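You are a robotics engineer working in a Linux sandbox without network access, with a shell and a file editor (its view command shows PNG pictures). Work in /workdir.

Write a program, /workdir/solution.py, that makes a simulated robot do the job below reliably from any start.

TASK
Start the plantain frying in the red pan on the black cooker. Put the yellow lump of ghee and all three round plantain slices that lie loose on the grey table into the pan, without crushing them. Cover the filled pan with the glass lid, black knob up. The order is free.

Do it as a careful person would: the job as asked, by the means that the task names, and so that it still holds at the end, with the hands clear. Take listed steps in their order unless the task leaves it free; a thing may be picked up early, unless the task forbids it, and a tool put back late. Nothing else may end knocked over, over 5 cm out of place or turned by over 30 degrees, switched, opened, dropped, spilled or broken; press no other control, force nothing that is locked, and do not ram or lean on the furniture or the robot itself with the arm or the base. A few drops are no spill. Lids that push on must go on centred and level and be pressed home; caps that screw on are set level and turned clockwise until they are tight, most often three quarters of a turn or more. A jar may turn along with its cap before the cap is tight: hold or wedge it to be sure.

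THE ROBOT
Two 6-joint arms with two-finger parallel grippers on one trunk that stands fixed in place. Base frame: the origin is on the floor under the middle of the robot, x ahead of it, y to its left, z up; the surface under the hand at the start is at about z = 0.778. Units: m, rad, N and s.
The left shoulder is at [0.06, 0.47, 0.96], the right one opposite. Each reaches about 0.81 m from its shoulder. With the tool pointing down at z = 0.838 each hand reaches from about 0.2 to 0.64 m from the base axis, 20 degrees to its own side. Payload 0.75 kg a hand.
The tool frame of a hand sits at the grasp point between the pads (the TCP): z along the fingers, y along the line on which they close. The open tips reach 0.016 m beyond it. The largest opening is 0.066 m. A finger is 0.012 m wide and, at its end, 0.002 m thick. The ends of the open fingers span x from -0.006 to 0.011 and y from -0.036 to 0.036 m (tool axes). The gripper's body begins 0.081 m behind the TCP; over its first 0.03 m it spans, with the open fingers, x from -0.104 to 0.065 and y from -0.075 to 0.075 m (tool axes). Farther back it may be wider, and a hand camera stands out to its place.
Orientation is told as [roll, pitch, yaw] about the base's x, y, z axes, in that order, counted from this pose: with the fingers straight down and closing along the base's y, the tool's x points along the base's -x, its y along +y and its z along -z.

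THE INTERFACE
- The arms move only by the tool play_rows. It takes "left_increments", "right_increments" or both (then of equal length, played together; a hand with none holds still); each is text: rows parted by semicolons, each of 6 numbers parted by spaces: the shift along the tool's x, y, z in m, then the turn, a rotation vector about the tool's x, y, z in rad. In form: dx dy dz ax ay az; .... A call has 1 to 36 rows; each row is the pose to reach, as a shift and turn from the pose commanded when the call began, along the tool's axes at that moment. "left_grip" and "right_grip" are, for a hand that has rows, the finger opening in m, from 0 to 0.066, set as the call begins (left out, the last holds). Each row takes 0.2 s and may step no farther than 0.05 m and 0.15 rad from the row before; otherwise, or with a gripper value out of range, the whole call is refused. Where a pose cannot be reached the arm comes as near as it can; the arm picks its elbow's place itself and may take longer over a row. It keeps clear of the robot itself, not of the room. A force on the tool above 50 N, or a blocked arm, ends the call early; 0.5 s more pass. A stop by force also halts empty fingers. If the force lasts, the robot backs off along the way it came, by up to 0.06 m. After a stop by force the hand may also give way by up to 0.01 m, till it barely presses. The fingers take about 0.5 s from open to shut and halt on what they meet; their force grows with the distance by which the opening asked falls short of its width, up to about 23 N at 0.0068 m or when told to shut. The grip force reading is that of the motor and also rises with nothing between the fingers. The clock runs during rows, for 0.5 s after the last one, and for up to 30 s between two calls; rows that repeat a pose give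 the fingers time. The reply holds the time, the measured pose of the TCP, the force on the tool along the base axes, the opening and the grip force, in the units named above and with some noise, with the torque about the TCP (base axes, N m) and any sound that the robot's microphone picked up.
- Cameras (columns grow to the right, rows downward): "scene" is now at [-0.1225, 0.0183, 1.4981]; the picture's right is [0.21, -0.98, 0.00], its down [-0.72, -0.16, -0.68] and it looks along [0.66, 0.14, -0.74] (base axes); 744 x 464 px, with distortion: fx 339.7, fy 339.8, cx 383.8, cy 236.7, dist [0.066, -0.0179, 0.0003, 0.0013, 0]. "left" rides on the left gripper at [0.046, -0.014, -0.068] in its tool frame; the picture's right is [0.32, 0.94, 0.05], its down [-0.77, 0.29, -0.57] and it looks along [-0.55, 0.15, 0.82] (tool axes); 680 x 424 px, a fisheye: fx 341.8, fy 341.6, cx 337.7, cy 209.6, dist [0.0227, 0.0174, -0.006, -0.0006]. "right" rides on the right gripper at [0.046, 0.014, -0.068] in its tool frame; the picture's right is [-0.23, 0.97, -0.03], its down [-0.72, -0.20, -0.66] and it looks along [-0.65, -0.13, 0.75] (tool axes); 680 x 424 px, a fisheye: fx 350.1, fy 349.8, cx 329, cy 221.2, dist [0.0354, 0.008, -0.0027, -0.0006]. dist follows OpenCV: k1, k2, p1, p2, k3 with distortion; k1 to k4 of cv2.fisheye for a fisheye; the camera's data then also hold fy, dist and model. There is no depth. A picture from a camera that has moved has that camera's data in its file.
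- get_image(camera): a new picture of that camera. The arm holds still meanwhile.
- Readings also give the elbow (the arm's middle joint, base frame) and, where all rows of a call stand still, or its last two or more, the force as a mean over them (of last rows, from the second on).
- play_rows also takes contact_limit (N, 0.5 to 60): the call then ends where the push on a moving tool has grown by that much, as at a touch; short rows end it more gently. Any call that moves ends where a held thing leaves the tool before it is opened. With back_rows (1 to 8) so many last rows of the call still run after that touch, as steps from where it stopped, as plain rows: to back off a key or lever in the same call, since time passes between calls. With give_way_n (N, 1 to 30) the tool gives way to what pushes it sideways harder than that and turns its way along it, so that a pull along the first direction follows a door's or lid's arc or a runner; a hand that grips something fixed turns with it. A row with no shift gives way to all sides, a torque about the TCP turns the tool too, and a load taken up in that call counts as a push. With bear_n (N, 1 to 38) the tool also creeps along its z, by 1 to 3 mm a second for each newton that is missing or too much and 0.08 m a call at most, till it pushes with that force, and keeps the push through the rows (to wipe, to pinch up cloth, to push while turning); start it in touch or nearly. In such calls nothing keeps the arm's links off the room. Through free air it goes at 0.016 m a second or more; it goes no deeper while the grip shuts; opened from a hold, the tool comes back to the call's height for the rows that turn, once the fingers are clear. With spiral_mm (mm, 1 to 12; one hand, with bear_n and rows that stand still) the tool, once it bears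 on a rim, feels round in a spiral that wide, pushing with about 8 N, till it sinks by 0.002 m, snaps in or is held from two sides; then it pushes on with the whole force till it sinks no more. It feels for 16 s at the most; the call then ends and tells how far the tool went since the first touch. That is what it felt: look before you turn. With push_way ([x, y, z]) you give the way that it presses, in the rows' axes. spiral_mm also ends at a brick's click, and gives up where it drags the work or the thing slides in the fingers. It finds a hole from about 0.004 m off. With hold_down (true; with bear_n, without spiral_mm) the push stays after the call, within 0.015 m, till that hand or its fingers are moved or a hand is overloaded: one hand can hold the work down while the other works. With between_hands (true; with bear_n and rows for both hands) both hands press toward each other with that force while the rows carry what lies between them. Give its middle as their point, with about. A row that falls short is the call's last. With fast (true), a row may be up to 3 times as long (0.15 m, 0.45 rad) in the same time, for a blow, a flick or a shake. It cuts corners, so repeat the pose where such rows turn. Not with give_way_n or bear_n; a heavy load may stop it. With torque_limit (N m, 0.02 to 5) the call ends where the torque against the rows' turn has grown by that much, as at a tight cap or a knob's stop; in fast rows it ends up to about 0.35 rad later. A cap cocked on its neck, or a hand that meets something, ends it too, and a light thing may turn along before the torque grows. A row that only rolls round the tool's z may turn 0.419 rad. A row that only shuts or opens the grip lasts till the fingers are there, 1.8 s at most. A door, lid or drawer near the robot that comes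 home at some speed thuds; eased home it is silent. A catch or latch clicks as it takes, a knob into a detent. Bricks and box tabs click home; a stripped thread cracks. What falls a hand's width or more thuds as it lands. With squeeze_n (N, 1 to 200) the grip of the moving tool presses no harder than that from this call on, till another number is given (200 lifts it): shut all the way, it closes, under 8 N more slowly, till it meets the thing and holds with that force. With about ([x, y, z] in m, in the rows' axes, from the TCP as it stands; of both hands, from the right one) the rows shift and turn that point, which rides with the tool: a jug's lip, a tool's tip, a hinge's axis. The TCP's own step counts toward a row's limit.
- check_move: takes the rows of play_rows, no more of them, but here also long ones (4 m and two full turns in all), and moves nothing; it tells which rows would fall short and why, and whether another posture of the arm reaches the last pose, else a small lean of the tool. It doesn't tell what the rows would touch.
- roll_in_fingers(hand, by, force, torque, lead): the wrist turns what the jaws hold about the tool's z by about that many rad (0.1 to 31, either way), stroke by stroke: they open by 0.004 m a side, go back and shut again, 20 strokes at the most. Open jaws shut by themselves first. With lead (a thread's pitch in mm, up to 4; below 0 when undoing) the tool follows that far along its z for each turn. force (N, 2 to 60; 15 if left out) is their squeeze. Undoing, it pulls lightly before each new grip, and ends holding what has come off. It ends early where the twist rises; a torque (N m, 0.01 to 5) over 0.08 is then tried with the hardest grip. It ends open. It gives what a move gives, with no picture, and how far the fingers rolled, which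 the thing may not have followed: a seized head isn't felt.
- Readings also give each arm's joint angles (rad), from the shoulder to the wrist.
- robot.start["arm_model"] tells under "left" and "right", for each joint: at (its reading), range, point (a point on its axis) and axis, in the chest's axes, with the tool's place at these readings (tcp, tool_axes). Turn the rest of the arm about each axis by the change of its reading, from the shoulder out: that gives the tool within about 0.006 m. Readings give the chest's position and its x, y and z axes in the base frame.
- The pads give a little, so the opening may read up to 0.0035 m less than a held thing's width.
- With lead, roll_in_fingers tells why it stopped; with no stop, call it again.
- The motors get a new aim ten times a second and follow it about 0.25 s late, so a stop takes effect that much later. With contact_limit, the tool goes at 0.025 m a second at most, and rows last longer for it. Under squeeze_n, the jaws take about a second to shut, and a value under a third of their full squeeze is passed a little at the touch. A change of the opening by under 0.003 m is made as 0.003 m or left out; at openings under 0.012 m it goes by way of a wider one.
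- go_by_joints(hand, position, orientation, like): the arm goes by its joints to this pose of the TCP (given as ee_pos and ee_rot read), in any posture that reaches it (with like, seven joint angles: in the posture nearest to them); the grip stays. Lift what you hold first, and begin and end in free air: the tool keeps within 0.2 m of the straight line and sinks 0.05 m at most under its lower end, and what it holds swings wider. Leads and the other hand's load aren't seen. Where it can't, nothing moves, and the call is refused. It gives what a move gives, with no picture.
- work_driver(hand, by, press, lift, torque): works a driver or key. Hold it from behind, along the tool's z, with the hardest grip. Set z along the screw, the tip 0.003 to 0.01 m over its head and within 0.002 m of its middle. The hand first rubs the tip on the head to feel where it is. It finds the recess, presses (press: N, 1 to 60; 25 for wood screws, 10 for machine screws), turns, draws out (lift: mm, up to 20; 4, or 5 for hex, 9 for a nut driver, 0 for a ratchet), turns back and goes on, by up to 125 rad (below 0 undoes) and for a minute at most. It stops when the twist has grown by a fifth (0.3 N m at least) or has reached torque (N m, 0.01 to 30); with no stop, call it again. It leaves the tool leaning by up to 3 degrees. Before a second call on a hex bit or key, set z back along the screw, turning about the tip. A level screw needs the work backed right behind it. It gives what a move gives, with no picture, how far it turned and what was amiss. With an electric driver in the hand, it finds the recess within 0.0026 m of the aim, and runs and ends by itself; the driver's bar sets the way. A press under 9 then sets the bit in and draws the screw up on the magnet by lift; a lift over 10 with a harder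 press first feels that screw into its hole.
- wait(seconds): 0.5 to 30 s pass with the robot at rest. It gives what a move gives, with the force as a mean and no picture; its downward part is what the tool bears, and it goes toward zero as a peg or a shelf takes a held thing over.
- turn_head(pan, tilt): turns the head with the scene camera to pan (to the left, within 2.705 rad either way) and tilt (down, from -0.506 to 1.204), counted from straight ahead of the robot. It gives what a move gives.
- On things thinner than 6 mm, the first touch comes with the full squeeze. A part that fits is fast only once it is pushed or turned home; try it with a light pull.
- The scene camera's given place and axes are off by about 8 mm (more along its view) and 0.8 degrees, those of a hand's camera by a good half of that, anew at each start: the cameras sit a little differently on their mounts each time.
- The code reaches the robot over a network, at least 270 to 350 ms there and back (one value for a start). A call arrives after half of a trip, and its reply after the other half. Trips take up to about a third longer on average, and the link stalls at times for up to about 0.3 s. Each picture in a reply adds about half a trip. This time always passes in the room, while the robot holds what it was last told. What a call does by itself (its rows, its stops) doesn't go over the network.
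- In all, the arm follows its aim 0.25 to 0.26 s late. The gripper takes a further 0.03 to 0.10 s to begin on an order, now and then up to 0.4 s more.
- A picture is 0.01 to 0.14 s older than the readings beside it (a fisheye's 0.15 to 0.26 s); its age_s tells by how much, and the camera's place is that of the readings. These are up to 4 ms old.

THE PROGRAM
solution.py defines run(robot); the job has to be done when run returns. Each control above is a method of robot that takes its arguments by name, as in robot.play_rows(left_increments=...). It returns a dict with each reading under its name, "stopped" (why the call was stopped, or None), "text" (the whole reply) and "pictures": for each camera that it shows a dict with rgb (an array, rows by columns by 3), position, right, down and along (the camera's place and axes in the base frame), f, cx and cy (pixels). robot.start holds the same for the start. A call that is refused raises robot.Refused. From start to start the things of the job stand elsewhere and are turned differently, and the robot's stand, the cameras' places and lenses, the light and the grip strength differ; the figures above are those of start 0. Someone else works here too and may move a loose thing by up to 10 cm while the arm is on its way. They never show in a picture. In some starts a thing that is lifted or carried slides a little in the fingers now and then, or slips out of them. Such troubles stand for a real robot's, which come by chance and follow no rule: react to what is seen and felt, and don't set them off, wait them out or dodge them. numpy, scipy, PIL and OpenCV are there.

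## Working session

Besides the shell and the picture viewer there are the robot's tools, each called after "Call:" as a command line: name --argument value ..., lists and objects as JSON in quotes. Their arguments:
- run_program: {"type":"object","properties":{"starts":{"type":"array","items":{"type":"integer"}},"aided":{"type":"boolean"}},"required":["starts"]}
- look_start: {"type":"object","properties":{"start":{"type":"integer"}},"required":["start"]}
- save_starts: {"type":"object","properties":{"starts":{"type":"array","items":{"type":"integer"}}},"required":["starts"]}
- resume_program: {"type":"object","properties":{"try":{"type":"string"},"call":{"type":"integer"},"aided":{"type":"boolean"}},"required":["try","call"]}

Start 0 reads:
clock: 0.0
left_ee_pos: [0.2631, 0.1239, 1.1159]
left_ee_rot: [0.011, 0.007, 0.0]
left_force: [0.0, -0.1, 0.0]
left_ft_torque: [0.02, -0.02, -0.02]
left_gripper_width: 0.066
left_grasp_force: 0.0
left_joint angles: [1.04, 0.18, 0.0, 1.152, 0.002, 1.822, 1.04]
left_elbow: [0.1169, 0.373, 1.245]
right_ee_pos: [0.2743, -0.0947, 1.1152]
right_ee_rot: [-0.012, 0.007, 0.0]
right_force: [0.8, 1.6, 0.2]
right_ft_torque: [-0.09, 0.04, 0.03]
right_gripper_width: 0.066
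right_grasp_force: 0.1
right_joint angles: [1.052, 0.309, 0.0, 0.965, 0.0, 1.881, 1.051]
right_elbow: [0.1331, -0.341, 1.228]
chest position: [0.0001, -0.0002, 0.9599]
chest axes: [[1.0, 0.0, 0.0], [0.0, 1.0, 0.0], [0.0, 0.0, 1.0]]
head pan, tilt: [0.213, 0.826]
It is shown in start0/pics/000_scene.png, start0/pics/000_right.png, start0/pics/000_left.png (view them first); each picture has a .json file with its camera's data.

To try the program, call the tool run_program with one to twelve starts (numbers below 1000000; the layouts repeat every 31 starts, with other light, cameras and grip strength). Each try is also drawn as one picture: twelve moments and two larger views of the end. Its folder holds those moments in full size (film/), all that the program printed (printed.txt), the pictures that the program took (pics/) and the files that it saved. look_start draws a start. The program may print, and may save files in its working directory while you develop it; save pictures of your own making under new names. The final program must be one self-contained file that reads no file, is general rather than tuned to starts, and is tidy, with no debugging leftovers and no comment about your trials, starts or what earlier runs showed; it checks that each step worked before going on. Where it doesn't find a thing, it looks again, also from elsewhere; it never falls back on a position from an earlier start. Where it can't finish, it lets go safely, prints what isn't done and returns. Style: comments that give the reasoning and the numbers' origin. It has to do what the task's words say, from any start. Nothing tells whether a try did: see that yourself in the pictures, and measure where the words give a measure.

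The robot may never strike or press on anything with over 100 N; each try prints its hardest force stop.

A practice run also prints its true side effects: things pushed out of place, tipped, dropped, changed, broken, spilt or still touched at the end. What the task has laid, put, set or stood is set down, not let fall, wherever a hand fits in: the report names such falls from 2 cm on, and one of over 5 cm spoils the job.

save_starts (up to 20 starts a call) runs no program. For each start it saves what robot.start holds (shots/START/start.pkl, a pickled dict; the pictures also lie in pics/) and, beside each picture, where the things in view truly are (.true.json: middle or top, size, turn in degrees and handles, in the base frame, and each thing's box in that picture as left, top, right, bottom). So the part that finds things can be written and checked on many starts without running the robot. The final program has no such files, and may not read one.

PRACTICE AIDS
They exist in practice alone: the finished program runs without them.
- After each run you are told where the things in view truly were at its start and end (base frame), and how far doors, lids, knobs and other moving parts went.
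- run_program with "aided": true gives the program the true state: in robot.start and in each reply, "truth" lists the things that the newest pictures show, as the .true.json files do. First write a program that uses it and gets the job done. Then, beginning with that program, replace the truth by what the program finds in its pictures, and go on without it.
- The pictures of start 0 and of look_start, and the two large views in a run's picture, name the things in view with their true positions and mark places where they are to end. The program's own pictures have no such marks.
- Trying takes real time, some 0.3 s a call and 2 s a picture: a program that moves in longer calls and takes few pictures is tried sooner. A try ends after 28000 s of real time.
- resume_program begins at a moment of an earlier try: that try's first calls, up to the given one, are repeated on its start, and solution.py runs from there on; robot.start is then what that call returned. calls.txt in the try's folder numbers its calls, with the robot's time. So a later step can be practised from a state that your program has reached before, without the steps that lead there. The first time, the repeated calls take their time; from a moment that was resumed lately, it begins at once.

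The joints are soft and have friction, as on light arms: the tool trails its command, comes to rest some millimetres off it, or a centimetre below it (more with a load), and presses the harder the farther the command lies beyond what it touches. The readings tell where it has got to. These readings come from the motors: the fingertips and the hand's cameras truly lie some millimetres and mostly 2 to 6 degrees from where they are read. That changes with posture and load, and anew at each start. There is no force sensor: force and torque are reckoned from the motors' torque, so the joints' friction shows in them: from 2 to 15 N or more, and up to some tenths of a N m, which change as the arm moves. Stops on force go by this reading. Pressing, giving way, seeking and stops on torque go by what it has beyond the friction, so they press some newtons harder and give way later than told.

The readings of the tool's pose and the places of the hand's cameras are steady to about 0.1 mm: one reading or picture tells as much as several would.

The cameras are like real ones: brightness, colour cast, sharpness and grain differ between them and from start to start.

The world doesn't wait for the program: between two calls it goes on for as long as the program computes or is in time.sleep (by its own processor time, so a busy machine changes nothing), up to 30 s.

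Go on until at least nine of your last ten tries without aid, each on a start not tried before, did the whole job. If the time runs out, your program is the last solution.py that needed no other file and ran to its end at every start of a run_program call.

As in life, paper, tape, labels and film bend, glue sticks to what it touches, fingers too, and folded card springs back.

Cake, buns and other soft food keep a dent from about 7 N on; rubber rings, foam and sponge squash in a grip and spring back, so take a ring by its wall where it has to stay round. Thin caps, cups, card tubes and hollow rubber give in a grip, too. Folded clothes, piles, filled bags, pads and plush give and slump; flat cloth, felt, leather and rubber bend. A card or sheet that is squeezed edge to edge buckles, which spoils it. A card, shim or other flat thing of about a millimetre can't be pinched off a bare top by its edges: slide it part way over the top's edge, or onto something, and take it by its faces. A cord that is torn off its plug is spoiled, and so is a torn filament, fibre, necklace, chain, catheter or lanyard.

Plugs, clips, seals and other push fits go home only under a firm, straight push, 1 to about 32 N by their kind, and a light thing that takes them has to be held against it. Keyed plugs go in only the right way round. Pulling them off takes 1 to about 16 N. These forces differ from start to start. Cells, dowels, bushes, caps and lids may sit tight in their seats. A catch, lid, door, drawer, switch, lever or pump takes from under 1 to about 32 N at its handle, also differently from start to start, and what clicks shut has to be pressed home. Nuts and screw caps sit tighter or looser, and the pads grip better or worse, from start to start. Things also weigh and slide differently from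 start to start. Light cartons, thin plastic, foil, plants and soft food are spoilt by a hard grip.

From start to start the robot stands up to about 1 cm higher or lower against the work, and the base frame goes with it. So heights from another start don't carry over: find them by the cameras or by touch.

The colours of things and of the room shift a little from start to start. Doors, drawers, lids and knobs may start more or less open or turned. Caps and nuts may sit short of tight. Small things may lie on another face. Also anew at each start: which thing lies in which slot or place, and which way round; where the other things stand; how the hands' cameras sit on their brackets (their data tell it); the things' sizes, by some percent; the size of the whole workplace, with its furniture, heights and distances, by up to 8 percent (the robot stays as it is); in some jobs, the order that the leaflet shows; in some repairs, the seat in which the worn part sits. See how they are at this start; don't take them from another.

```bash
cd /workdir; ls -laR . | head -50; cat start0/pics/*.json; nproc; free -g; python3 -c "import cv2, scipy, numpy; print(cv2.__version__, scipy.__version__, numpy.__version__)"; pip list 2>/dev/null
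```

```text
.:
total 16
drwxr-xr-x  4 agent agent 4096 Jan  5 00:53 .
drwxr-xr-x 22 root  root  4096 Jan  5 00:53 ..
drwxr-xr-x  2 agent agent 4096 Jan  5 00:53 pics
drwxr-xr-x  3 agent agent 4096 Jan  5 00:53 start0

./pics:
total 8
drwxr-xr-x 2 agent agent 4096 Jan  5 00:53 .
drwxr-xr-x 4 agent agent 4096 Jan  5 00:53 ..

./start0:
total 12
drwxr-xr-x 3 agent agent 4096 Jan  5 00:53 .
drwxr-xr-x 4 agent agent 4096 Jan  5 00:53 ..
drwxr-xr-x 2 agent agent 4096 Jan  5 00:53 pics

./start0/pics:
total 1268
drwxr-xr-x 2 agent agent   4096 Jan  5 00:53 .
drwxr-xr-x 3 agent agent   4096 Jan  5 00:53 ..
-rw-r--r-- 1 agent agent    274 Jan  1  1970 000_left.json
-rw-r--r-- 1 agent agent 372127 Jan  1  1970 000_left.png
-rw-r--r-- 1 agent agent    273 Jan  1  1970 000_right.json
-rw-r--r-- 1 agent agent 394797 Jan  1  1970 000_right.png
-rw-r--r-- 1 agent agent    276 Jan  1  1970 000_scene.json
-rw-r--r-- 1 agent agent 506904 Jan  1  1970 000_scene.png
{"position": [0.2169, 0.1105, 1.1836], "right": [-0.3263, 0.9446, -0.0352], "down": [0.775, 0.2887, 0.5622], "along": [0.5412, 0.1562, -0.8263], "f": 341.8, "cx": 337.7, "cy": 209.6, "fy": 341.6, "dist": [0.0227, 0.0174, -0.006, -0.0006], "model": "fisheye", "age_s": 0.216}{"position": [0.2285, -0.0803, 1.1843], "right": [0.232, 0.9725, 0.0192], "down": [0.7281, -0.1867, 0.6595], "along": [0.645, -0.139, -0.7515], "f": 350.1, "cx": 329.0, "cy": 221.2, "fy": 349.8, "dist": [0.0354, 0.008, -0.0027, -0.0006], "model": "fisheye", "age_s": 0.185}{"position": [-0.1225, 0.0183, 1.4981], "right": [0.2113, -0.9774, 0.0], "down": [-0.7186, -0.1554, -0.6778], "along": [0.6625, 0.1433, -0.7352], "f": 339.7, "cx": 383.8, "cy": 236.7, "fy": 339.8, "dist": [0.066, -0.0179, 0.0003, 0.0013, 0], "model": "radial", "age_s": 0.029}2
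               total        used        free      shared  buff/cache   available
Mem:               3           0           3           0           0           3
Swap:              0           0           0
4.12.0 1.16.1 2.3.5
```

View /workdir/start0/pics/000_scene.png

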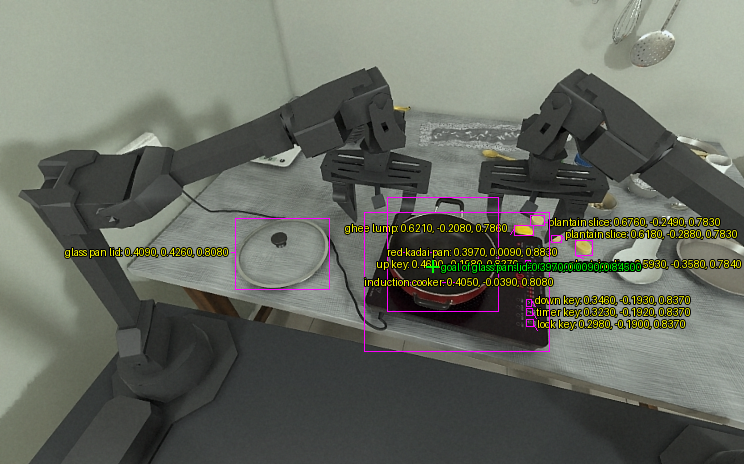

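View /workdir/start0/pics/000_right.png

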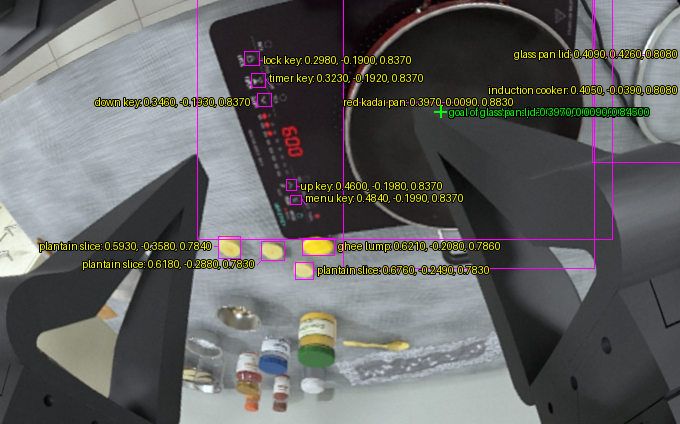

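View /workdir/start0/pics/000_left.png

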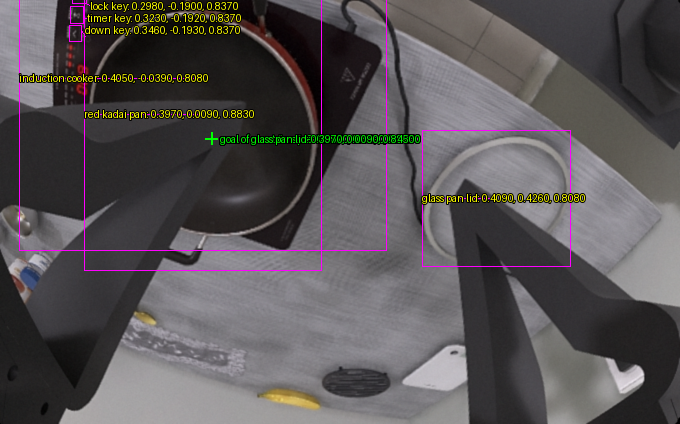

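Call:
save_starts --starts '[0,1,2,3,4,5,6,7,8,9,10,11,12,13,14,15,16,17,18,19]'

```text
shots/0: start.pkl, pics/000_scene.true.json, pics/000_right.true.json, pics/000_left.true.json
shots/1: start.pkl, pics/000_scene.true.json, pics/000_right.true.json, pics/000_left.true.json
shots/2: start.pkl, pics/000_scene.true.json, pics/000_right.true.json, pics/000_left.true.json
shots/3: start.pkl, pics/000_scene.true.json, pics/000_right.true.json, pics/000_left.true.json
shots/4: start.pkl, pics/000_scene.true.json, pics/000_right.true.json, pics/000_left.true.json
shots/5: start.pkl, pics/000_scene.true.json, pics/000_right.true.json, pics/000_left.true.json
shots/6: start.pkl, pics/000_scene.true.json, pics/000_right.true.json, pics/000_left.true.json
shots/7: start.pkl, pics/000_scene.true.json, pics/000_right.true.json, pics/000_left.true.json
shots/8: start.pkl, pics/000_scene.true.json, pics/000_right.true.json, pics/000_left.true.json
shots/9: start.pkl, pics/000_scene.true.json, pics/000_right.true.json, pics/000_left.true.json
shots/10: start.pkl, pics/000_scene.true.json, pics/000_right.true.json, pics/000_left.true.json
shots/11: start.pkl, pics/000_scene.true.json, pics/000_right.true.json, pics/000_left.true.json
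shots/12: start.pkl, pics/000_scene.true.json, pics/000_right.true.json, pics/000_left.true.json
shots/13: start.pkl, pics/000_scene.true.json, pics/000_right.true.json, pics/000_left.true.json
shots/14: start.pkl, pics/000_scene.true.json, pics/000_right.true.json, pics/000_left.true.json
shots/15: start.pkl, pics/000_scene.true.json, pics/000_right.true.json, pics/000_left.true.json
shots/16: start.pkl, pics/000_scene.true.json, pics/000_right.true.json, pics/000_left.true.json
shots/17: start.pkl, pics/000_scene.true.json, pics/000_right.true.json, pics/000_left.true.json
shots/18: start.pkl, pics/000_scene.true.json, pics/000_right.true.json, pics/000_left.true.json
shots/19: start.pkl, pics/000_scene.true.json, pics/000_right.true.json, pics/000_left.true.json
```

```bash
cd /workdir; ls shots/0/pics; cat shots/0/pics/000_scene.true.json; echo; python3 -c "
import pickle
d=pickle.load(open('shots/0/start.pkl','rb'))
for k,v in d.items():
    if k=='pictures':
        for c,p in v.items(): print(c,{a:(b if a!='rgb' else b.shape) for a,b in p.items()})
    else: print(k,repr(v))
"; python3 --version; python3 -c "import matplotlib; print(matplotlib.__version__)"
```

```text
000_left.json
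000_left.png
000_left.true.json
000_right.json
000_right.png
000_right.true.json
000_scene.json
000_scene.png
000_scene.true.json
{"time_s": 0.0, "things": [{"name": "ghee lump", "centre": [0.621, -0.208, 0.786], "corners": [[0.64, -0.209, 0.786], [0.622, -0.183, 0.786], [0.601, -0.216, 0.786], [0.62, -0.234, 0.786]], "top_z": 0.794, "box": [514, 225, 533, 235]}, {"name": "red kadai pan", "centre": [0.397, 0.009, 0.883], "size": [0.326, 0.242, 0.092], "yaw": -179.0, "tilt": 0, "foot_top_z": [0.838, 0.929], "handles": [[0.551, 0.004, 0.919], [0.244, 0.013, 0.919]], "box": [387, 197, 498, 311]}, {"name": "plantain slice", "centre": [0.618, -0.288, 0.783], "corners": [[0.634, -0.281, 0.783], [0.611, -0.27, 0.787], [0.602, -0.295, 0.779], [0.625, -0.305, 0.779]], "top_z": 0.787, "box": [551, 235, 561, 242]}, {"name": "plantain slice", "centre": [0.593, -0.358, 0.784], "corners": [[0.608, -0.369, 0.784], [0.605, -0.342, 0.79], [0.582, -0.344, 0.782], [0.58, -0.374, 0.778]], "top_z": 0.791, "box": [575, 240, 592, 255]}, {"name": "plantain slice", "centre": [0.676, -0.249, 0.783], "corners": [[0.691, -0.258, 0.784], [0.685, -0.235, 0.783], [0.661, -0.241, 0.783], [0.667, -0.264, 0.779]], "top_z": 0.788, "box": [530, 215, 544, 225]}, {"name": "glass pan lid", "centre": [0.409, 0.426, 0.808], "size": [0.248, 0.248, 0.061], "yaw": -154.0, "tilt": 0, "foot_top_z": [0.778, 0.839], "handles": [[0.409, 0.426, 0.832]], "box": [235, 218, 329, 289]}, {"name": "lock key", "centre": [0.298, -0.19, 0.837], "handles": [[0.298, -0.19, 0.839]], "moves": "slides", "axis": [0.0, 0.0, -1.0], "now": -0.0, "shut_open": [0.0, 0.001], "box": [526, 319, 533, 326]}, {"name": "timer key", "centre": [0.323, -0.192, 0.837], "handles": [[0.323, -0.192, 0.839]], "moves": "slides", "axis": [0.0, 0.0, -1.0],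 "now": -0.0, "shut_open": [0.0, 0.001], "box": [526, 308, 532, 315]}, {"name": "down key", "centre": [0.346, -0.193, 0.837], "handles": [[0.346, -0.193, 0.839]], "moves": "slides", "axis": [0.0, 0.0, -1.0], "now": -0.0, "shut_open": [0.0, 0.001], "box": [526, 299, 531, 306]}, {"name": "induction cooker", "centre": [0.405, -0.039, 0.808], "size": [0.31, 0.383, 0.06], "yaw": -2.0, "tilt": 0, "foot_top_z": [0.778, 0.838], "box": [364, 212, 549, 351]}, {"name": "up key", "centre": [0.46, -0.198, 0.837], "handles": [[0.459, -0.197, 0.839]], "moves": "slides", "axis": [0.0, 0.0, -1.0], "now": -0.0, "shut_open": [0.0, 0.001], "box": [525, 260, 530, 265]}, {"name": "menu key", "centre": [0.484, -0.199, 0.837], "handles": [[0.483, -0.199, 0.839]], "moves": "slides", "axis": [0.0, 0.0, -1.0], "now": -0.0, "shut_open": [0.0, 0.001]}]}
stopped None
text 'clock: 0.0\nleft_ee_pos: [0.2631, 0.1239, 1.1159]\nleft_ee_rot: [0.011, 0.007, 0.0]\nleft_force: [0.0, -0.1, 0.0]\nleft_ft_torque: [0.02, -0.02, -0.02]\nleft_gripper_width: 0.066\nleft_grasp_force: 0.0\nleft_joint angles: [1.04, 0.18, 0.0, 1.152, 0.002, 1.822, 1.04]\nleft_elbow: [0.1169, 0.373, 1.245]\nright_ee_pos: [0.2743, -0.0947, 1.1152]\nright_ee_rot: [-0.012, 0.007, 0.0]\nright_force: [0.8, 1.6, 0.2]\nright_ft_torque: [-0.09, 0.04, 0.03]\nright_gripper_width: 0.066\nright_grasp_force: 0.1\nright_joint angles: [1.052, 0.309, 0.0, 0.965, 0.0, 1.881, 1.051]\nright_elbow: [0.1331, -0.341, 1.228]\nchest position: [0.0001, -0.0002, 0.9599]\nchest axes: [[1.0, 0.0, 0.0], [0.0, 1.0, 0.0], [0.0, 0.0, 1.0]]\nhead pan, tilt: [0.213, 0.826]'
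clock 0.0
left_ee_pos [0.2631, 0.1239, 1.1159]
left_ee_rot [0.011, 0.007, 0.0]
left_force [0.0, -0.1, 0.0]
left_ft_torque [0.02, -0.02, -0.02]
left_gripper_width 0.066
left_grasp_force 0.0
left_joint angles [1.04, 0.18, 0.0, 1.152, 0.002, 1.822, 1.04]
left_elbow [0.1169, 0.373, 1.245]
right_ee_pos [0.2743, -0.0947, 1.1152]
right_ee_rot [-0.012, 0.007, 0.0]
right_force [0.8, 1.6, 0.2]
right_ft_torque [-0.09, 0.04, 0.03]
right_gripper_width 0.066
right_grasp_force 0.1
right_joint angles [1.052, 0.309, 0.0, 0.965, 0.0, 1.881, 1.051]
right_elbow [0.1331, -0.341, 1.228]
chest position [0.0001, -0.0002, 0.9599]
chest axes [[1.0, 0.0, 0.0], [0.0, 1.0, 0.0], [0.0, 0.0, 1.0]]
head pan, tilt [0.213, 0.826]
scene {'position': array([-0.1225,  0.0183,  1.4981]), 'right': array([ 0.2113, -0.9774,  0.    ]), 'down': array([-0.7186, -0.1554, -0.6778]), 'along': array([ 0.6625,  0.1433, -0.7352]), 'f': 339.7, 'cx': 383.8, 'cy': 236.7, 'fy': 339.8, 'dist': array([ 0.066 , -0.0179,  0.0003,  0.0013,  0.    ]), 'model': 'radial', 'age_s': 0.029, 'rgb': (464, 744, 3)}
right {'position': array([ 0.2285, -0.0803,  1.1843]), 'right': array([0.232 , 0.9725, 0.0192]), 'down': array([ 0.7281, -0.1867,  0.6595]), 'along': array([ 0.645 , -0.139 , -0.7515]), 'f': 350.1, 'cx': 329.0, 'cy': 221.2, 'fy': 349.8, 'dist': array([ 0.0354,  0.008 , -0.0027, -0.0006]), 'model': 'fisheye', 'age_s': 0.185, 'rgb': (424, 680, 3)}
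left {'position': array([0.2169, 0.1105, 1.1836]), 'right': array([-0.3263,  0.9446, -0.0352]), 'down': array([0.775 , 0.2887, 0.5622]), 'along': array([ 0.5412,  0.1562, -0.8263]), 'f': 341.8, 'cx': 337.7, 'cy': 209.6, 'fy': 341.6, 'dist': array([ 0.0227,  0.0174, -0.006 , -0.0006]), 'model': 'fisheye', 'age_s': 0.216, 'rgb': (424, 680, 3)}
arm_model {'left': {'at': [1.04039, 0.17942, 0.0, 1.15227, 0.00105, 1.82212, 1.04004], 'range': [[-3.05433, 3.05433], [-1.81514, 1.22173], [0.0, 0.0], [0.03491, 3.10669], [-3.05433, 3.05433], [-1.8326, 2.19911], [-3.05433, 3.05433]], 'point': [[0.06, 0.47, -0.0481], [0.06, 0.47, 0.0], [0.06, 0.47, 0.0], [0.1167, 0.3733, 0.2846], [0.215, 0.2057, 0.3319], [0.2642, 0.1219, 0.3556], [0.2635, 0.1229, 0.2509]], 'axis': [[0.0, 0.0, -1.0], [0.8626, 0.5059, 0.0], [0.0, 0.0, 0.0], [0.8626, 0.5059, 0.0], [-0.4915, 0.8381, -0.2368], [0.8627, 0.5057, -0.0009], [0.007, -0.01, 0.9999]], 'slides': [False, False, False, False, False, False, False], 'tcp': [0.2629, 0.1239, 0.1559], 'tool_axes': [[-1.0, -0.0003, 0.0062], [-0.0002, 1.0, 0.01], [-0.0062, 0.01, -0.9999]]}, 'right': {'at': [1.05156, 0.30945, 0.0, 0.96604, 0.00052, 1.88077, 1.05121], 'range': [[-3.05433, 3.05433], [-1.81514, 1.22173], [0.0, 0.0], [0.03491, 3.10669], [-3.05433, 3.05433], [-1.8326, 2.19911], [-3.05433, 3.05433]], 'point': [[0.06, -0.47, -0.048], [0.06, -0.47, 0.0], [0.06, -0.47, 0.0], [0.1335, -0.3414, 0.2676], [0.2284, -0.1753, 0.3258], [0.2759, -0.0922, 0.3549], [0.2751, -0.0935, 0.2502]], 'axis': [[0.0, 0.0, 1.0], [-0.8682, 0.4961, 0.0], [0.0, 0.0, 0.0], [-0.8682, 0.4961, 0.0], [0.4747, 0.8307, 0.291], [-0.8683, 0.496, 0.0004], [-0.0077, -0.0126, -0.9999]], 'slides': [False, False, False, False, False, False, False], 'tcp': [0.2744, -0.0947, 0.1552], 'tool_axes': [[-1.0, 0.0002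, 0.0069], [0.0001, 0.9999, -0.0126], [-0.0069, -0.0126, -0.9999]]}}
Python 3.13.15Traceback (most recent call last):
  File "<string>", line 1, in <module>
    import matplotlib; print(matplotlib.__version__)
    ^^^^^^^^^^^^^^^^^
ModuleNotFoundError: No module named 'matplotlib'
```

```bash
cd /workdir; mkdir -p dev; cat > dev/mont.py <<'E'
import sys,cv2,numpy as np
def mont(ims,cols,out,scale=1):
    ims=[cv2.imread(i) if isinstance(i,str) else i for i in ims]
    ims=[cv2.resize(i,None,fx=scale,fy=scale,interpolation=cv2.INTER_AREA if scale<1 else cv2.INTER_CUBIC) for i in ims]
    h=max(i.shape[0] for i in ims);w=max(i.shape[1] for i in ims)
    rows=(len(ims)+cols-1)//cols
    M=np.zeros((rows*h,cols*w,3),np.uint8)
    for k,i in enumerate(ims):
        M[k//cols*h:k//cols*h+i.shape[0],k%cols*w:k%cols*w+i.shape[1]]=i
    cv2.imwrite(out,M)
if __name__=='__main__':
    mont(sys.argv[4:],int(sys.argv[2]),sys.argv[1],float(sys.argv[3]))
E
python3 dev/mont.py dev/m1.png 3 0.85 shots/{0,1,2,3,4,5,6,7,8}/pics/000_scene.png; python3 dev/mont.py dev/m2.png 3 0.9 shots/{0,1,2,3,4,5,6,7,8}/pics/000_right.png
```

```text
(no output)
```

View /workdir/dev/m1.png

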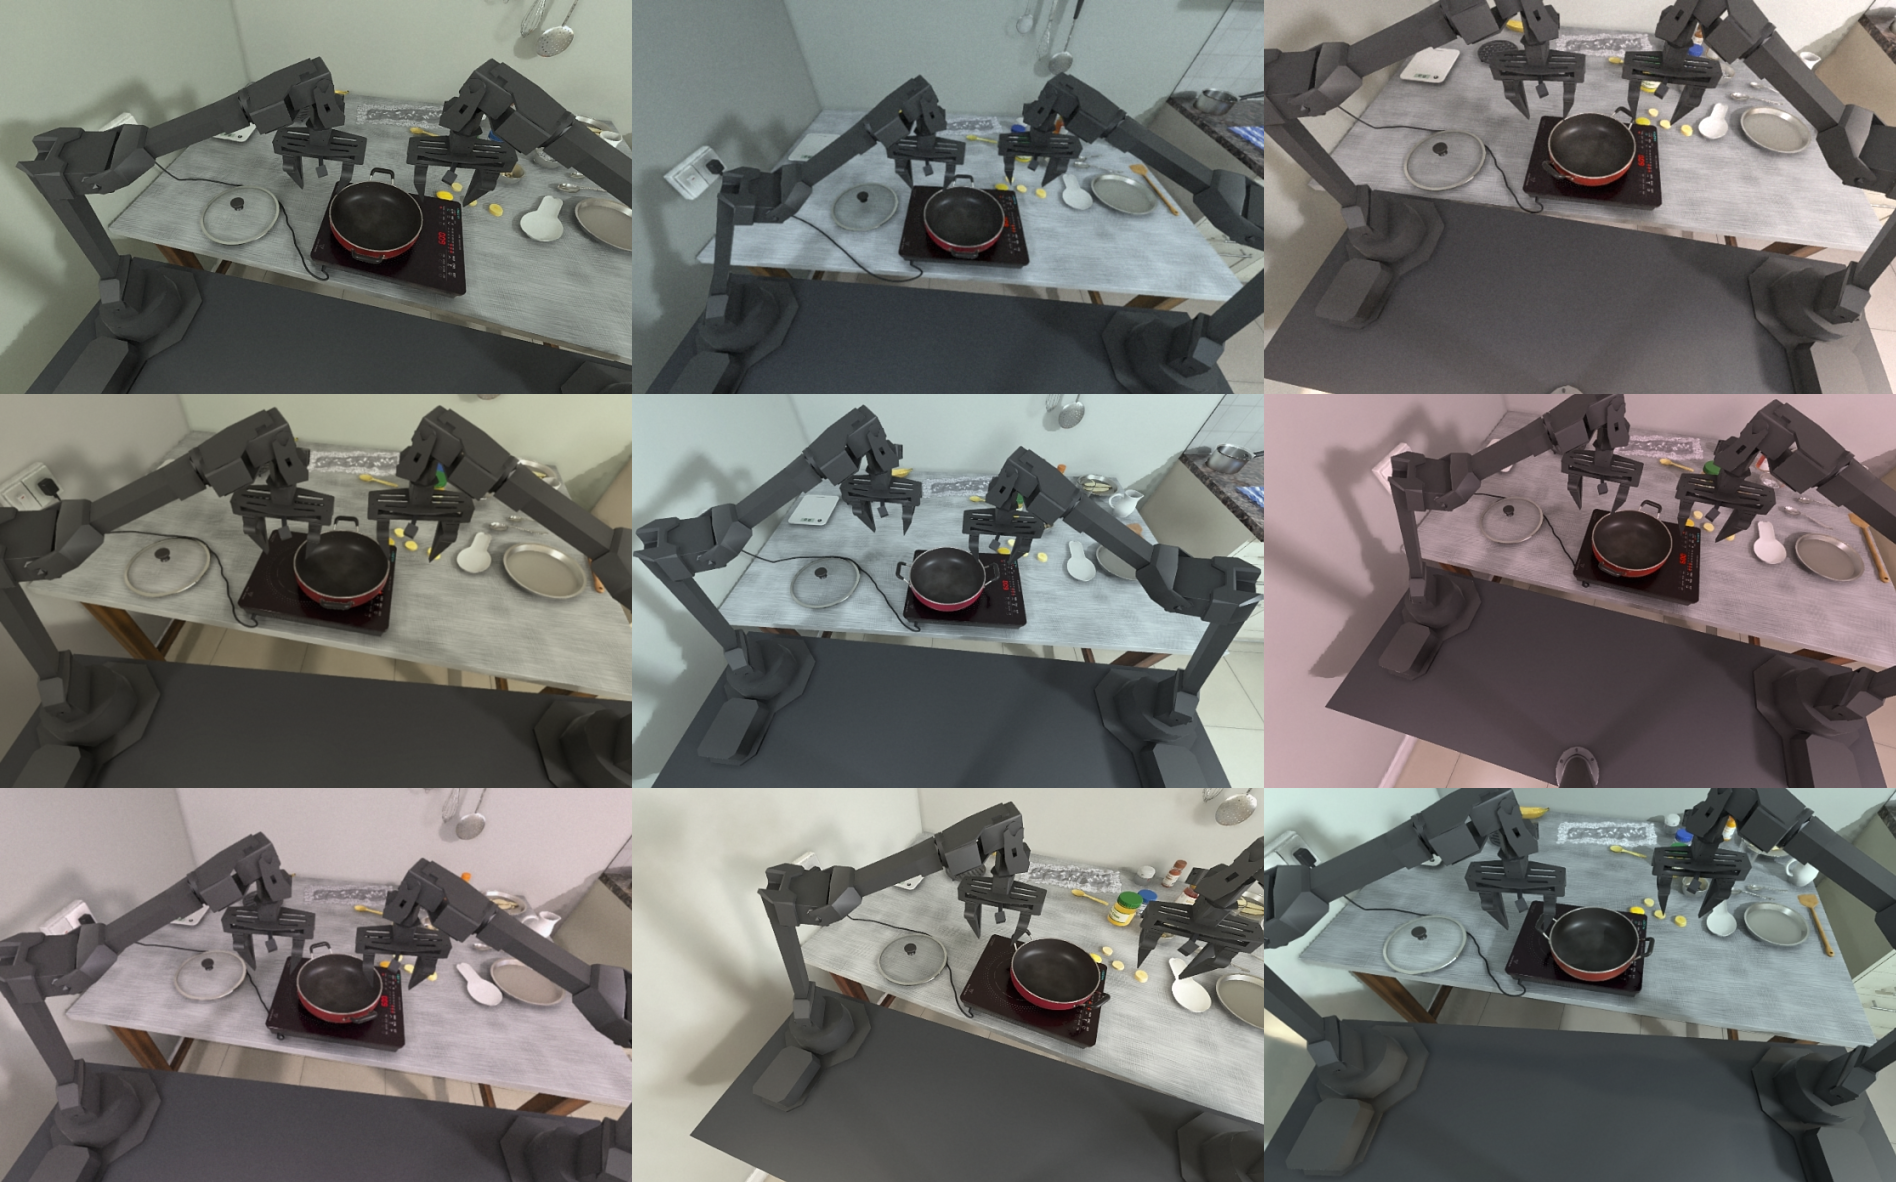

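View /workdir/dev/m2.png

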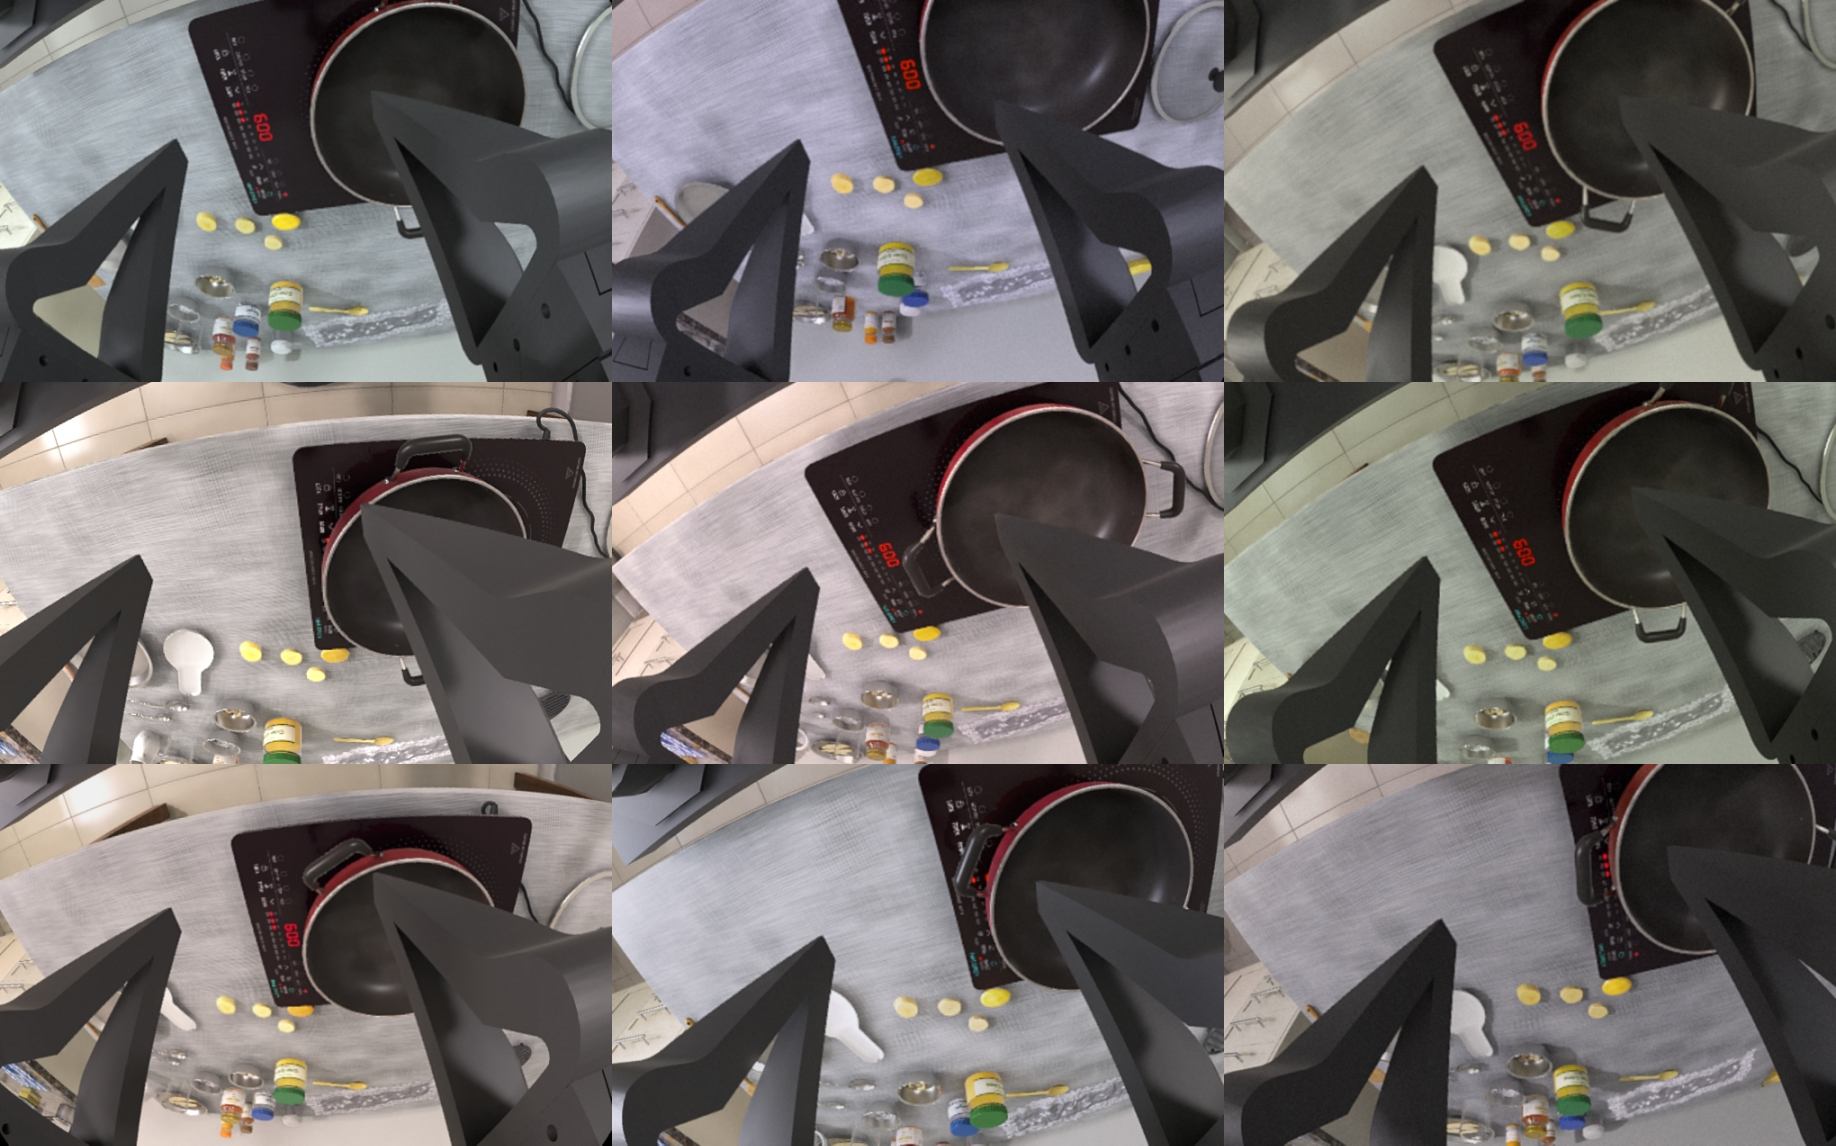

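```bash
cd /workdir; cat > dev/tab.py <<'E'
import json,pickle,glob,numpy as np
for s in range(20):
    T={}
    for c in ['scene','right','left']:
        for t in json.load(open(f'shots/{s}/pics/000_{c}.true.json'))['things']:
            T[(t['name'],tuple(t['centre']))]=t
    d=pickle.load(open(f'shots/{s}/start.pkl','rb'))
    print('==',s,d['left_ee_pos'],d['right_ee_pos'],d['head pan, tilt'],d['scene']['position'],d['chest position'])
    for k,t in sorted(T.items()):
        if 'key' in k[0]: continue
        if 'corners' in t:
            c=np.array(t['corners']); e=(np.linalg.norm((c[0]-c[2])[:2]).round(3),np.linalg.norm((c[1]-c[3])[:2]).round(3))
            print('  ',k[0][:5],t['centre'],float(e[0]),float(e[1]),t['top_z'],end=';')
        else: print('  ',k[0][:5],t['centre'],t.get('size'),t.get('yaw'),t.get('foot_top_z'),end=';')
    print()
E
python3 dev/tab.py
```

```text
Traceback (most recent call last):
  File "/workdir/dev/tab.py", line 8, in <module>
    print('==',s,d['left_ee_pos'],d['right_ee_pos'],d['head pan, tilt'],d['scene']['position'],d['chest position'])
                                                                        ~^^^^^^^^^
KeyError: 'scene'
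```

```bash
cd /workdir; sed -i "s/d\['scene'\]/d['pictures']['scene']/" dev/tab.py; python3 dev/tab.py
```

```text
== 0 [0.2631, 0.1239, 1.1159] [0.2743, -0.0947, 1.1152] [0.213, 0.826] [-0.1225  0.0183  1.4981] [0.0001, -0.0002, 0.9599]
   ghee  [0.621, -0.208, 0.786] 0.04 0.051 0.794;   glass [0.409, 0.426, 0.808] [0.248, 0.248, 0.061] -154.0 [0.778, 0.839];   induc [0.405, -0.039, 0.808] [0.31, 0.383, 0.06] -2.0 [0.778, 0.838];   plant [0.593, -0.358, 0.784] 0.036 0.041 0.791;   plant [0.618, -0.288, 0.783] 0.035 0.038 0.787;   plant [0.676, -0.249, 0.783] 0.034 0.034 0.788;   red k [0.397, 0.009, 0.883] [0.326, 0.242, 0.092] -179.0 [0.838, 0.929];
== 1 [0.2849, 0.059, 1.1267] [0.3116, -0.1685, 1.1273] [0.068, 0.78] [-0.1182  0.0061  1.5021] [0.0001, -0.0, 0.9601]
   ghee  [0.637, -0.2, 0.797] 0.04 0.051 0.805;   glass [0.497, 0.324, 0.819] [0.248, 0.248, 0.061] 77.0 [0.789, 0.85];   induc [0.412, -0.042, 0.819] [0.31, 0.383, 0.06] 1.0 [0.789, 0.849];   plant [0.616, -0.351, 0.795] 0.036 0.042 0.802;   plant [0.638, -0.279, 0.794] 0.036 0.038 0.798;   plant [0.694, -0.237, 0.794] 0.034 0.034 0.799;   red k [0.383, -0.04, 0.894] [0.326, 0.242, 0.092] 4.0 [0.849, 0.94];
== 2 [0.2604, 0.1289, 1.125] [0.28, -0.0784, 1.1245] [0.171, 1.0] [-0.1328  0.0129  1.484 ] [0.0, 0.0, 0.96]
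   ghee  [0.621, -0.127, 0.795] 0.04 0.05 0.803;   glass [0.342, 0.489, 0.817] [0.248, 0.248, 0.061] 108.0 [0.786, 0.848];   induc [0.39, 0.021, 0.817] [0.31, 0.383, 0.06] 3.0 [0.787, 0.847];   plant [0.606, -0.279, 0.793] 0.036 0.04 0.8;   plant [0.625, -0.207, 0.792] 0.035 0.037 0.796;   plant [0.68, -0.162, 0.792] 0.034 0.034 0.797;   red k [0.383, 0.035, 0.892] [0.326, 0.242, 0.092] -33.0 [0.847, 0.938];
== 3 [0.2693, 0.1104, 1.1134] [0.2758, -0.0902, 1.1139] [0.096, 0.869] [-0.1234  0.0081  1.4945] [0.0001, -0.0, 0.9601]
   ghee  [0.671, -0.109, 0.784] 0.039 0.05 0.792;   glass [0.51, 0.547, 0.806] [0.248, 0.248, 0.061] 55.0 [0.775, 0.836];   induc [0.467, 0.074, 0.805] [0.31, 0.383, 0.06] -6.0 [0.775, 0.835];   plant [0.632, -0.257, 0.782] 0.036 0.04 0.789;   plant [0.662, -0.189, 0.78] 0.035 0.038 0.785;   plant [0.723, -0.154, 0.781] 0.034 0.034 0.786;   red k [0.456, 0.024, 0.881] [0.326, 0.242, 0.092] -179.0 [0.835, 0.927];
== 4 [0.3113, 0.1695, 1.1496] [0.2794, -0.0799, 1.1125] [0.098, 0.93] [-0.1273  0.0078  1.4893] [-0.0, -0.0001, 0.9599]
   ghee  [0.648, -0.18, 0.785] 0.039 0.05 0.792;   glass [0.427, 0.484, 0.806] [0.248, 0.248, 0.061] 172.0 [0.776, 0.837];   induc [0.421, -0.026, 0.806] [0.31, 0.383, 0.06] 1.0 [0.776, 0.836];   plant [0.63, -0.331, 0.783] 0.036 0.04 0.789;   plant [0.651, -0.26, 0.781] 0.035 0.038 0.785;   plant [0.706, -0.217, 0.781] 0.034 0.034 0.786;   red k [0.404, 0.034, 0.882] [0.326, 0.242, 0.092] 96.0 [0.836, 0.927];
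== 5 [0.2788, 0.0812, 1.1087] [0.2603, -0.1273, 1.1095] [0.255, 1.031] [-0.1359  0.0185  1.4811] [-0.0001, 0.0002, 0.96]
   ghee  [0.638, -0.208, 0.78] 0.039 0.05 0.788;   glass [0.485, 0.448, 0.802] [0.248, 0.248, 0.061] -159.0 [0.771, 0.833];   induc [0.415, -0.048, 0.801] [0.31, 0.383, 0.06] 0.0 [0.771, 0.831];   plant [0.616, -0.359, 0.778] 0.036 0.042 0.784;   plant [0.638, -0.288, 0.776] 0.035 0.038 0.781;   plant [0.695, -0.246, 0.776] 0.034 0.035 0.782;   red k [0.403, -0.011, 0.877] [0.326, 0.242, 0.092] -14.0 [0.831, 0.923];
== 6 [0.2654, 0.1185, 1.1382] [0.271, -0.105, 1.1142] [0.117, 0.827] [-0.1212  0.0101  1.498 ] [-0.0002, 0.0, 0.96]
   ghee  [0.684, -0.192, 0.786] 0.04 0.051 0.793;   glass [0.571, 0.426, 0.808] [0.248, 0.248, 0.061] 30.0 [0.777, 0.839];   induc [0.471, -0.02, 0.807] [0.31, 0.383, 0.06] -3.0 [0.777, 0.837];   plant [0.654, -0.341, 0.784] 0.037 0.041 0.79;   plant [0.68, -0.272, 0.782] 0.035 0.038 0.786;   plant [0.739, -0.234, 0.782] 0.034 0.035 0.787;   red k [0.468, -0.017, 0.883] [0.326, 0.242, 0.092] 30.0 [0.837, 0.928];
== 7 [0.2741, 0.0967, 1.1129] [0.2852, -0.2105, 1.1142] [0.332, 0.941] [-0.1318  0.0258  1.4885] [-0.0002, 0.0001, 0.96]
   ghee  [0.616, -0.198, 0.783] 0.039 0.05 0.791;   glass [0.418, 0.404, 0.805] [0.248, 0.248, 0.061] -139.0 [0.775, 0.836];   induc [0.405, -0.023, 0.805] [0.31, 0.383, 0.06] -4.0 [0.775, 0.835];   plant [0.583, -0.347, 0.781] 0.036 0.04 0.788;   plant [0.611, -0.278, 0.78] 0.036 0.037 0.784;   plant [0.67, -0.24, 0.78] 0.034 0.034 0.785;   red k [0.419, -0.061, 0.88] [0.326, 0.242, 0.092] -124.0 [0.835, 0.926];
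== 8 [0.2603, 0.1279, 1.1147] [0.3146, -0.1638, 1.1139] [0.054, 0.986] [-0.1309  0.0042  1.485 ] [-0.0001, 0.0001, 0.9598]
   ghee  [0.672, -0.143, 0.785] 0.039 0.05 0.793;   glass [0.479, 0.532, 0.807] [0.248, 0.248, 0.061] -161.0 [0.776, 0.838];   induc [0.469, 0.041, 0.806] [0.31, 0.383, 0.06] -7.0 [0.776, 0.836];   plant [0.633, -0.29, 0.783] 0.036 0.04 0.79;   plant [0.663, -0.222, 0.781] 0.035 0.037 0.786;   plant [0.725, -0.187, 0.782] 0.034 0.034 0.787;   red k [0.427, 0.002, 0.882] [0.326, 0.242, 0.092] -101.0 [0.836, 0.928];
== 9 [0.2946, 0.1974, 1.1169] [0.2756, -0.0914, 1.1152] [0.143, 0.834] [-0.1219  0.0123  1.4973] [0.0, -0.0001, 0.96]
   ghee  [0.636, -0.147, 0.787] 0.039 0.051 0.794;   glass [0.422, 0.528, 0.809] [0.248, 0.248, 0.061] -99.0 [0.778, 0.84];   induc [0.41, 0.009, 0.808] [0.31, 0.383, 0.06] 1.0 [0.778, 0.838];   induc [0.426, 0.476, 0.804] 0.699 0.701 0.938;   plant [0.617, -0.298, 0.785] 0.037 0.041 0.791;   plant [0.638, -0.226, 0.783] 0.036 0.038 0.788;   plant [0.694, -0.184, 0.783] 0.034 0.034 0.788;   red k [0.426, 0.046, 0.884] [0.326, 0.242, 0.092] 83.0 [0.838, 0.929];
== 10 [0.3002, 0.1888, 1.115] [0.2823, -0.0678, 1.1132] [0.325, 0.812] [-0.1242  0.0279  1.4994] [-0.0001, -0.0001, 0.9601]
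   ghee  [0.603, -0.141, 0.785] 0.039 0.05 0.792;   glass [0.372, 0.455, 0.807] [0.248, 0.248, 0.061] 138.0 [0.776, 0.837];   induc [0.375, 0.012, 0.806] [0.31, 0.383, 0.06] 2.0 [0.776, 0.836];   induc [0.403, 0.477, 0.797] 0.695 0.698 0.936;   plant [0.586, -0.292, 0.783] 0.035 0.041 0.789;   plant [0.606, -0.221, 0.781] 0.035 0.038 0.785;   plant [0.661, -0.177, 0.781] 0.033 0.034 0.786;   red k [0.359, 0.03, 0.882] [0.326, 0.242, 0.092] 3.0 [0.836, 0.927];
== 11 [0.2658, 0.1171, 1.1156] [0.3107, -0.1706, 1.1461] [0.325, 0.852] [-0.1264  0.0271  1.4958] [0.0001, -0.0, 0.9601]
   ghee  [0.654, -0.188, 0.786] 0.039 0.05 0.794;   glass [0.567, 0.404, 0.808] [0.248, 0.248, 0.061] -28.0 [0.777, 0.838];   induc [0.445, -0.01, 0.807] [0.31, 0.383, 0.06] -5.0 [0.777, 0.837];   plant [0.619, -0.337, 0.784] 0.036 0.04 0.79;   plant [0.647, -0.268, 0.782] 0.035 0.037 0.787;   plant [0.707, -0.231, 0.782] 0.033 0.034 0.788;   red k [0.422, -0.013, 0.883] [0.326, 0.242, 0.092] 65.0 [0.837, 0.929];
== 12 [0.2744, 0.0955, 1.1153] [0.3069, -0.1781, 1.1153] [0.182, 0.759] [-0.1184  0.0162  1.504 ] [-0.0001, -0.0001, 0.96]
   ghee  [0.649, -0.175, 0.785] 0.04 0.05 0.793;   glass [0.473, 0.448, 0.807] [0.248, 0.248, 0.061] -6.0 [0.776, 0.838];   induc [0.419, -0.026, 0.806] [0.31, 0.383, 0.06] 3.0 [0.776, 0.836];   plant [0.634, -0.327, 0.783] 0.036 0.04 0.79;   plant [0.653, -0.255, 0.782] 0.035 0.037 0.786;   plant [0.708, -0.21, 0.782] 0.034 0.034 0.787;   red k [0.407, -0.015, 0.882] [0.326, 0.242, 0.092] 97.0 [0.836, 0.928];
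== 13 [0.2565, 0.1349, 1.1193] [0.2753, -0.0925, 1.1195] [0.019, 0.906] [-0.1253  0.0015  1.4913] [0.0001, 0.0001, 0.96]
   ghee  [0.669, -0.209, 0.79] 0.04 0.051 0.798;   glass [0.448, 0.433, 0.812] [0.248, 0.248, 0.061] -178.0 [0.781, 0.842];   induc [0.437, -0.064, 0.811] [0.31, 0.383, 0.06] 4.0 [0.781, 0.841];   plant [0.656, -0.361, 0.788] 0.036 0.04 0.795;   plant [0.675, -0.289, 0.786] 0.035 0.037 0.791;   plant [0.729, -0.244, 0.787] 0.034 0.034 0.792;   red k [0.431, -0.004, 0.887] [0.326, 0.242, 0.092] 158.0 [0.841, 0.933];
== 14 [0.2748, 0.0947, 1.1177] [0.2585, -0.1313, 1.1191] [0.283, 0.81] [-0.123   0.0243  1.4995] [0.0001, 0.0001, 0.96]
   ghee  [0.713, -0.159, 0.789] 0.04 0.051 0.797;   glass [0.488, 0.45, 0.811] [0.248, 0.248, 0.061] -54.0 [0.78, 0.842];   induc [0.477, -0.019, 0.81] [0.31, 0.383, 0.06] 5.0 [0.78, 0.84];   plant [0.703, -0.311, 0.787] 0.036 0.041 0.793;   plant [0.72, -0.239, 0.785] 0.035 0.038 0.79;   plant [0.773, -0.193, 0.786] 0.034 0.035 0.791;   red k [0.49, -0.024, 0.886] [0.326, 0.242, 0.092] -107.0 [0.84, 0.932];
== 15 [0.2785, 0.0835, 1.1112] [0.2952, -0.1967, 1.1517] [0.271, 0.894] [-0.1276  0.0221  1.4924] [-0.0, -0.0001, 0.9599]
   ghee  [0.603, -0.226, 0.782] 0.04 0.051 0.79;   glass [0.462, 0.326, 0.804] [0.248, 0.248, 0.061] -17.0 [0.773, 0.834];   induc [0.384, -0.062, 0.803] [0.31, 0.383, 0.06] -1.0 [0.773, 0.833];   induc [0.333, 0.403, 0.8] 0.711 0.722 0.933;   plant [0.578, -0.377, 0.78] 0.035 0.04 0.786;   plant [0.602, -0.306, 0.778] 0.035 0.037 0.783;   plant [0.659, -0.266, 0.779] 0.034 0.033 0.784;   red k [0.381, -0.052, 0.879] [0.326, 0.242, 0.092] -118.0 [0.833, 0.925];
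== 16 [0.2648, 0.1191, 1.132] [0.2634, -0.1222, 1.1114] [0.476, 0.852] [-0.1314  0.0389  1.496 ] [0.0001, -0.0001, 0.9599]
   ghee  [0.656, -0.071, 0.782] 0.039 0.05 0.789;   glass [0.435, 0.533, 0.804] [0.248, 0.248, 0.061] 174.0 [0.773, 0.835];   induc [0.419, 0.066, 0.803] [0.31, 0.383, 0.06] 6.0 [0.773, 0.833];   plant [0.649, -0.223, 0.78] 0.036 0.04 0.786;   plant [0.665, -0.15, 0.778] 0.036 0.037 0.783;   plant [0.717, -0.103, 0.778] 0.034 0.034 0.783;   red k [0.427, 0.022, 0.879] [0.326, 0.242, 0.092] -144.0 [0.833, 0.924];
== 17 [0.301, 0.1871, 1.1337] [0.2858, -0.0494, 1.108] [0.257, 0.941] [-0.1302  0.0202  1.4886] [0.0, -0.0, 0.9602]
   ghee  [0.637, -0.136, 0.779] 0.04 0.051 0.787;   glass [0.37, 0.456, 0.801] [0.248, 0.248, 0.061] -16.0 [0.77, 0.831];   induc [0.404, 0.009, 0.8] [0.31, 0.383, 0.06] 4.0 [0.77, 0.83];   plant [0.625, -0.288, 0.777] 0.036 0.04 0.783;   plant [0.642, -0.215, 0.775] 0.035 0.038 0.78;   plant [0.696, -0.17, 0.776] 0.034 0.034 0.781;   red k [0.408, 0.064, 0.876] [0.326, 0.242, 0.092] -90.0 [0.83, 0.922];
== 18 [0.2634, 0.1227, 1.1201] [0.2637, -0.1222, 1.1195] [0.042, 0.665] [-0.1126  0.0039  1.5127] [-0.0001, 0.0001, 0.96]
   ghee  [0.682, -0.206, 0.79] 0.039 0.051 0.798;   glass [0.518, 0.372, 0.812] [0.248, 0.248, 0.061] 174.0 [0.781, 0.843];   induc [0.467, -0.036, 0.811] [0.31, 0.383, 0.06] -3.0 [0.781, 0.841];   plant [0.653, -0.356, 0.788] 0.036 0.041 0.794;   plant [0.679, -0.286, 0.786] 0.035 0.038 0.791;   plant [0.737, -0.247, 0.787] 0.034 0.034 0.792;   red k [0.507, -0.007, 0.887] [0.326, 0.242, 0.092] 74.0 [0.841, 0.933];
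== 19 [0.3085, 0.1755, 1.1173] [0.271, -0.1046, 1.1155] [0.342, 0.705] [-0.1197  0.0312  1.5089] [-0.0001, 0.0, 0.9599]
   ghee  [0.801, -0.107, 0.787] 0.04 0.05 0.795;   glass [0.484, 0.447, 0.809] [0.248, 0.248, 0.061] -80.0 [0.778, 0.84];   induc [0.566, 0.033, 0.808] [0.31, 0.383, 0.06] 5.0 [0.778, 0.838];   plant [0.792, -0.259, 0.785] 0.036 0.04 0.791;   plant [0.808, -0.186, 0.783] 0.036 0.038 0.788;   plant [0.861, -0.14, 0.783] 0.035 0.034 0.788;   red k [0.57, 0.015, 0.884] [0.326, 0.242, 0.092] -120.0 [0.838, 0.929];
```

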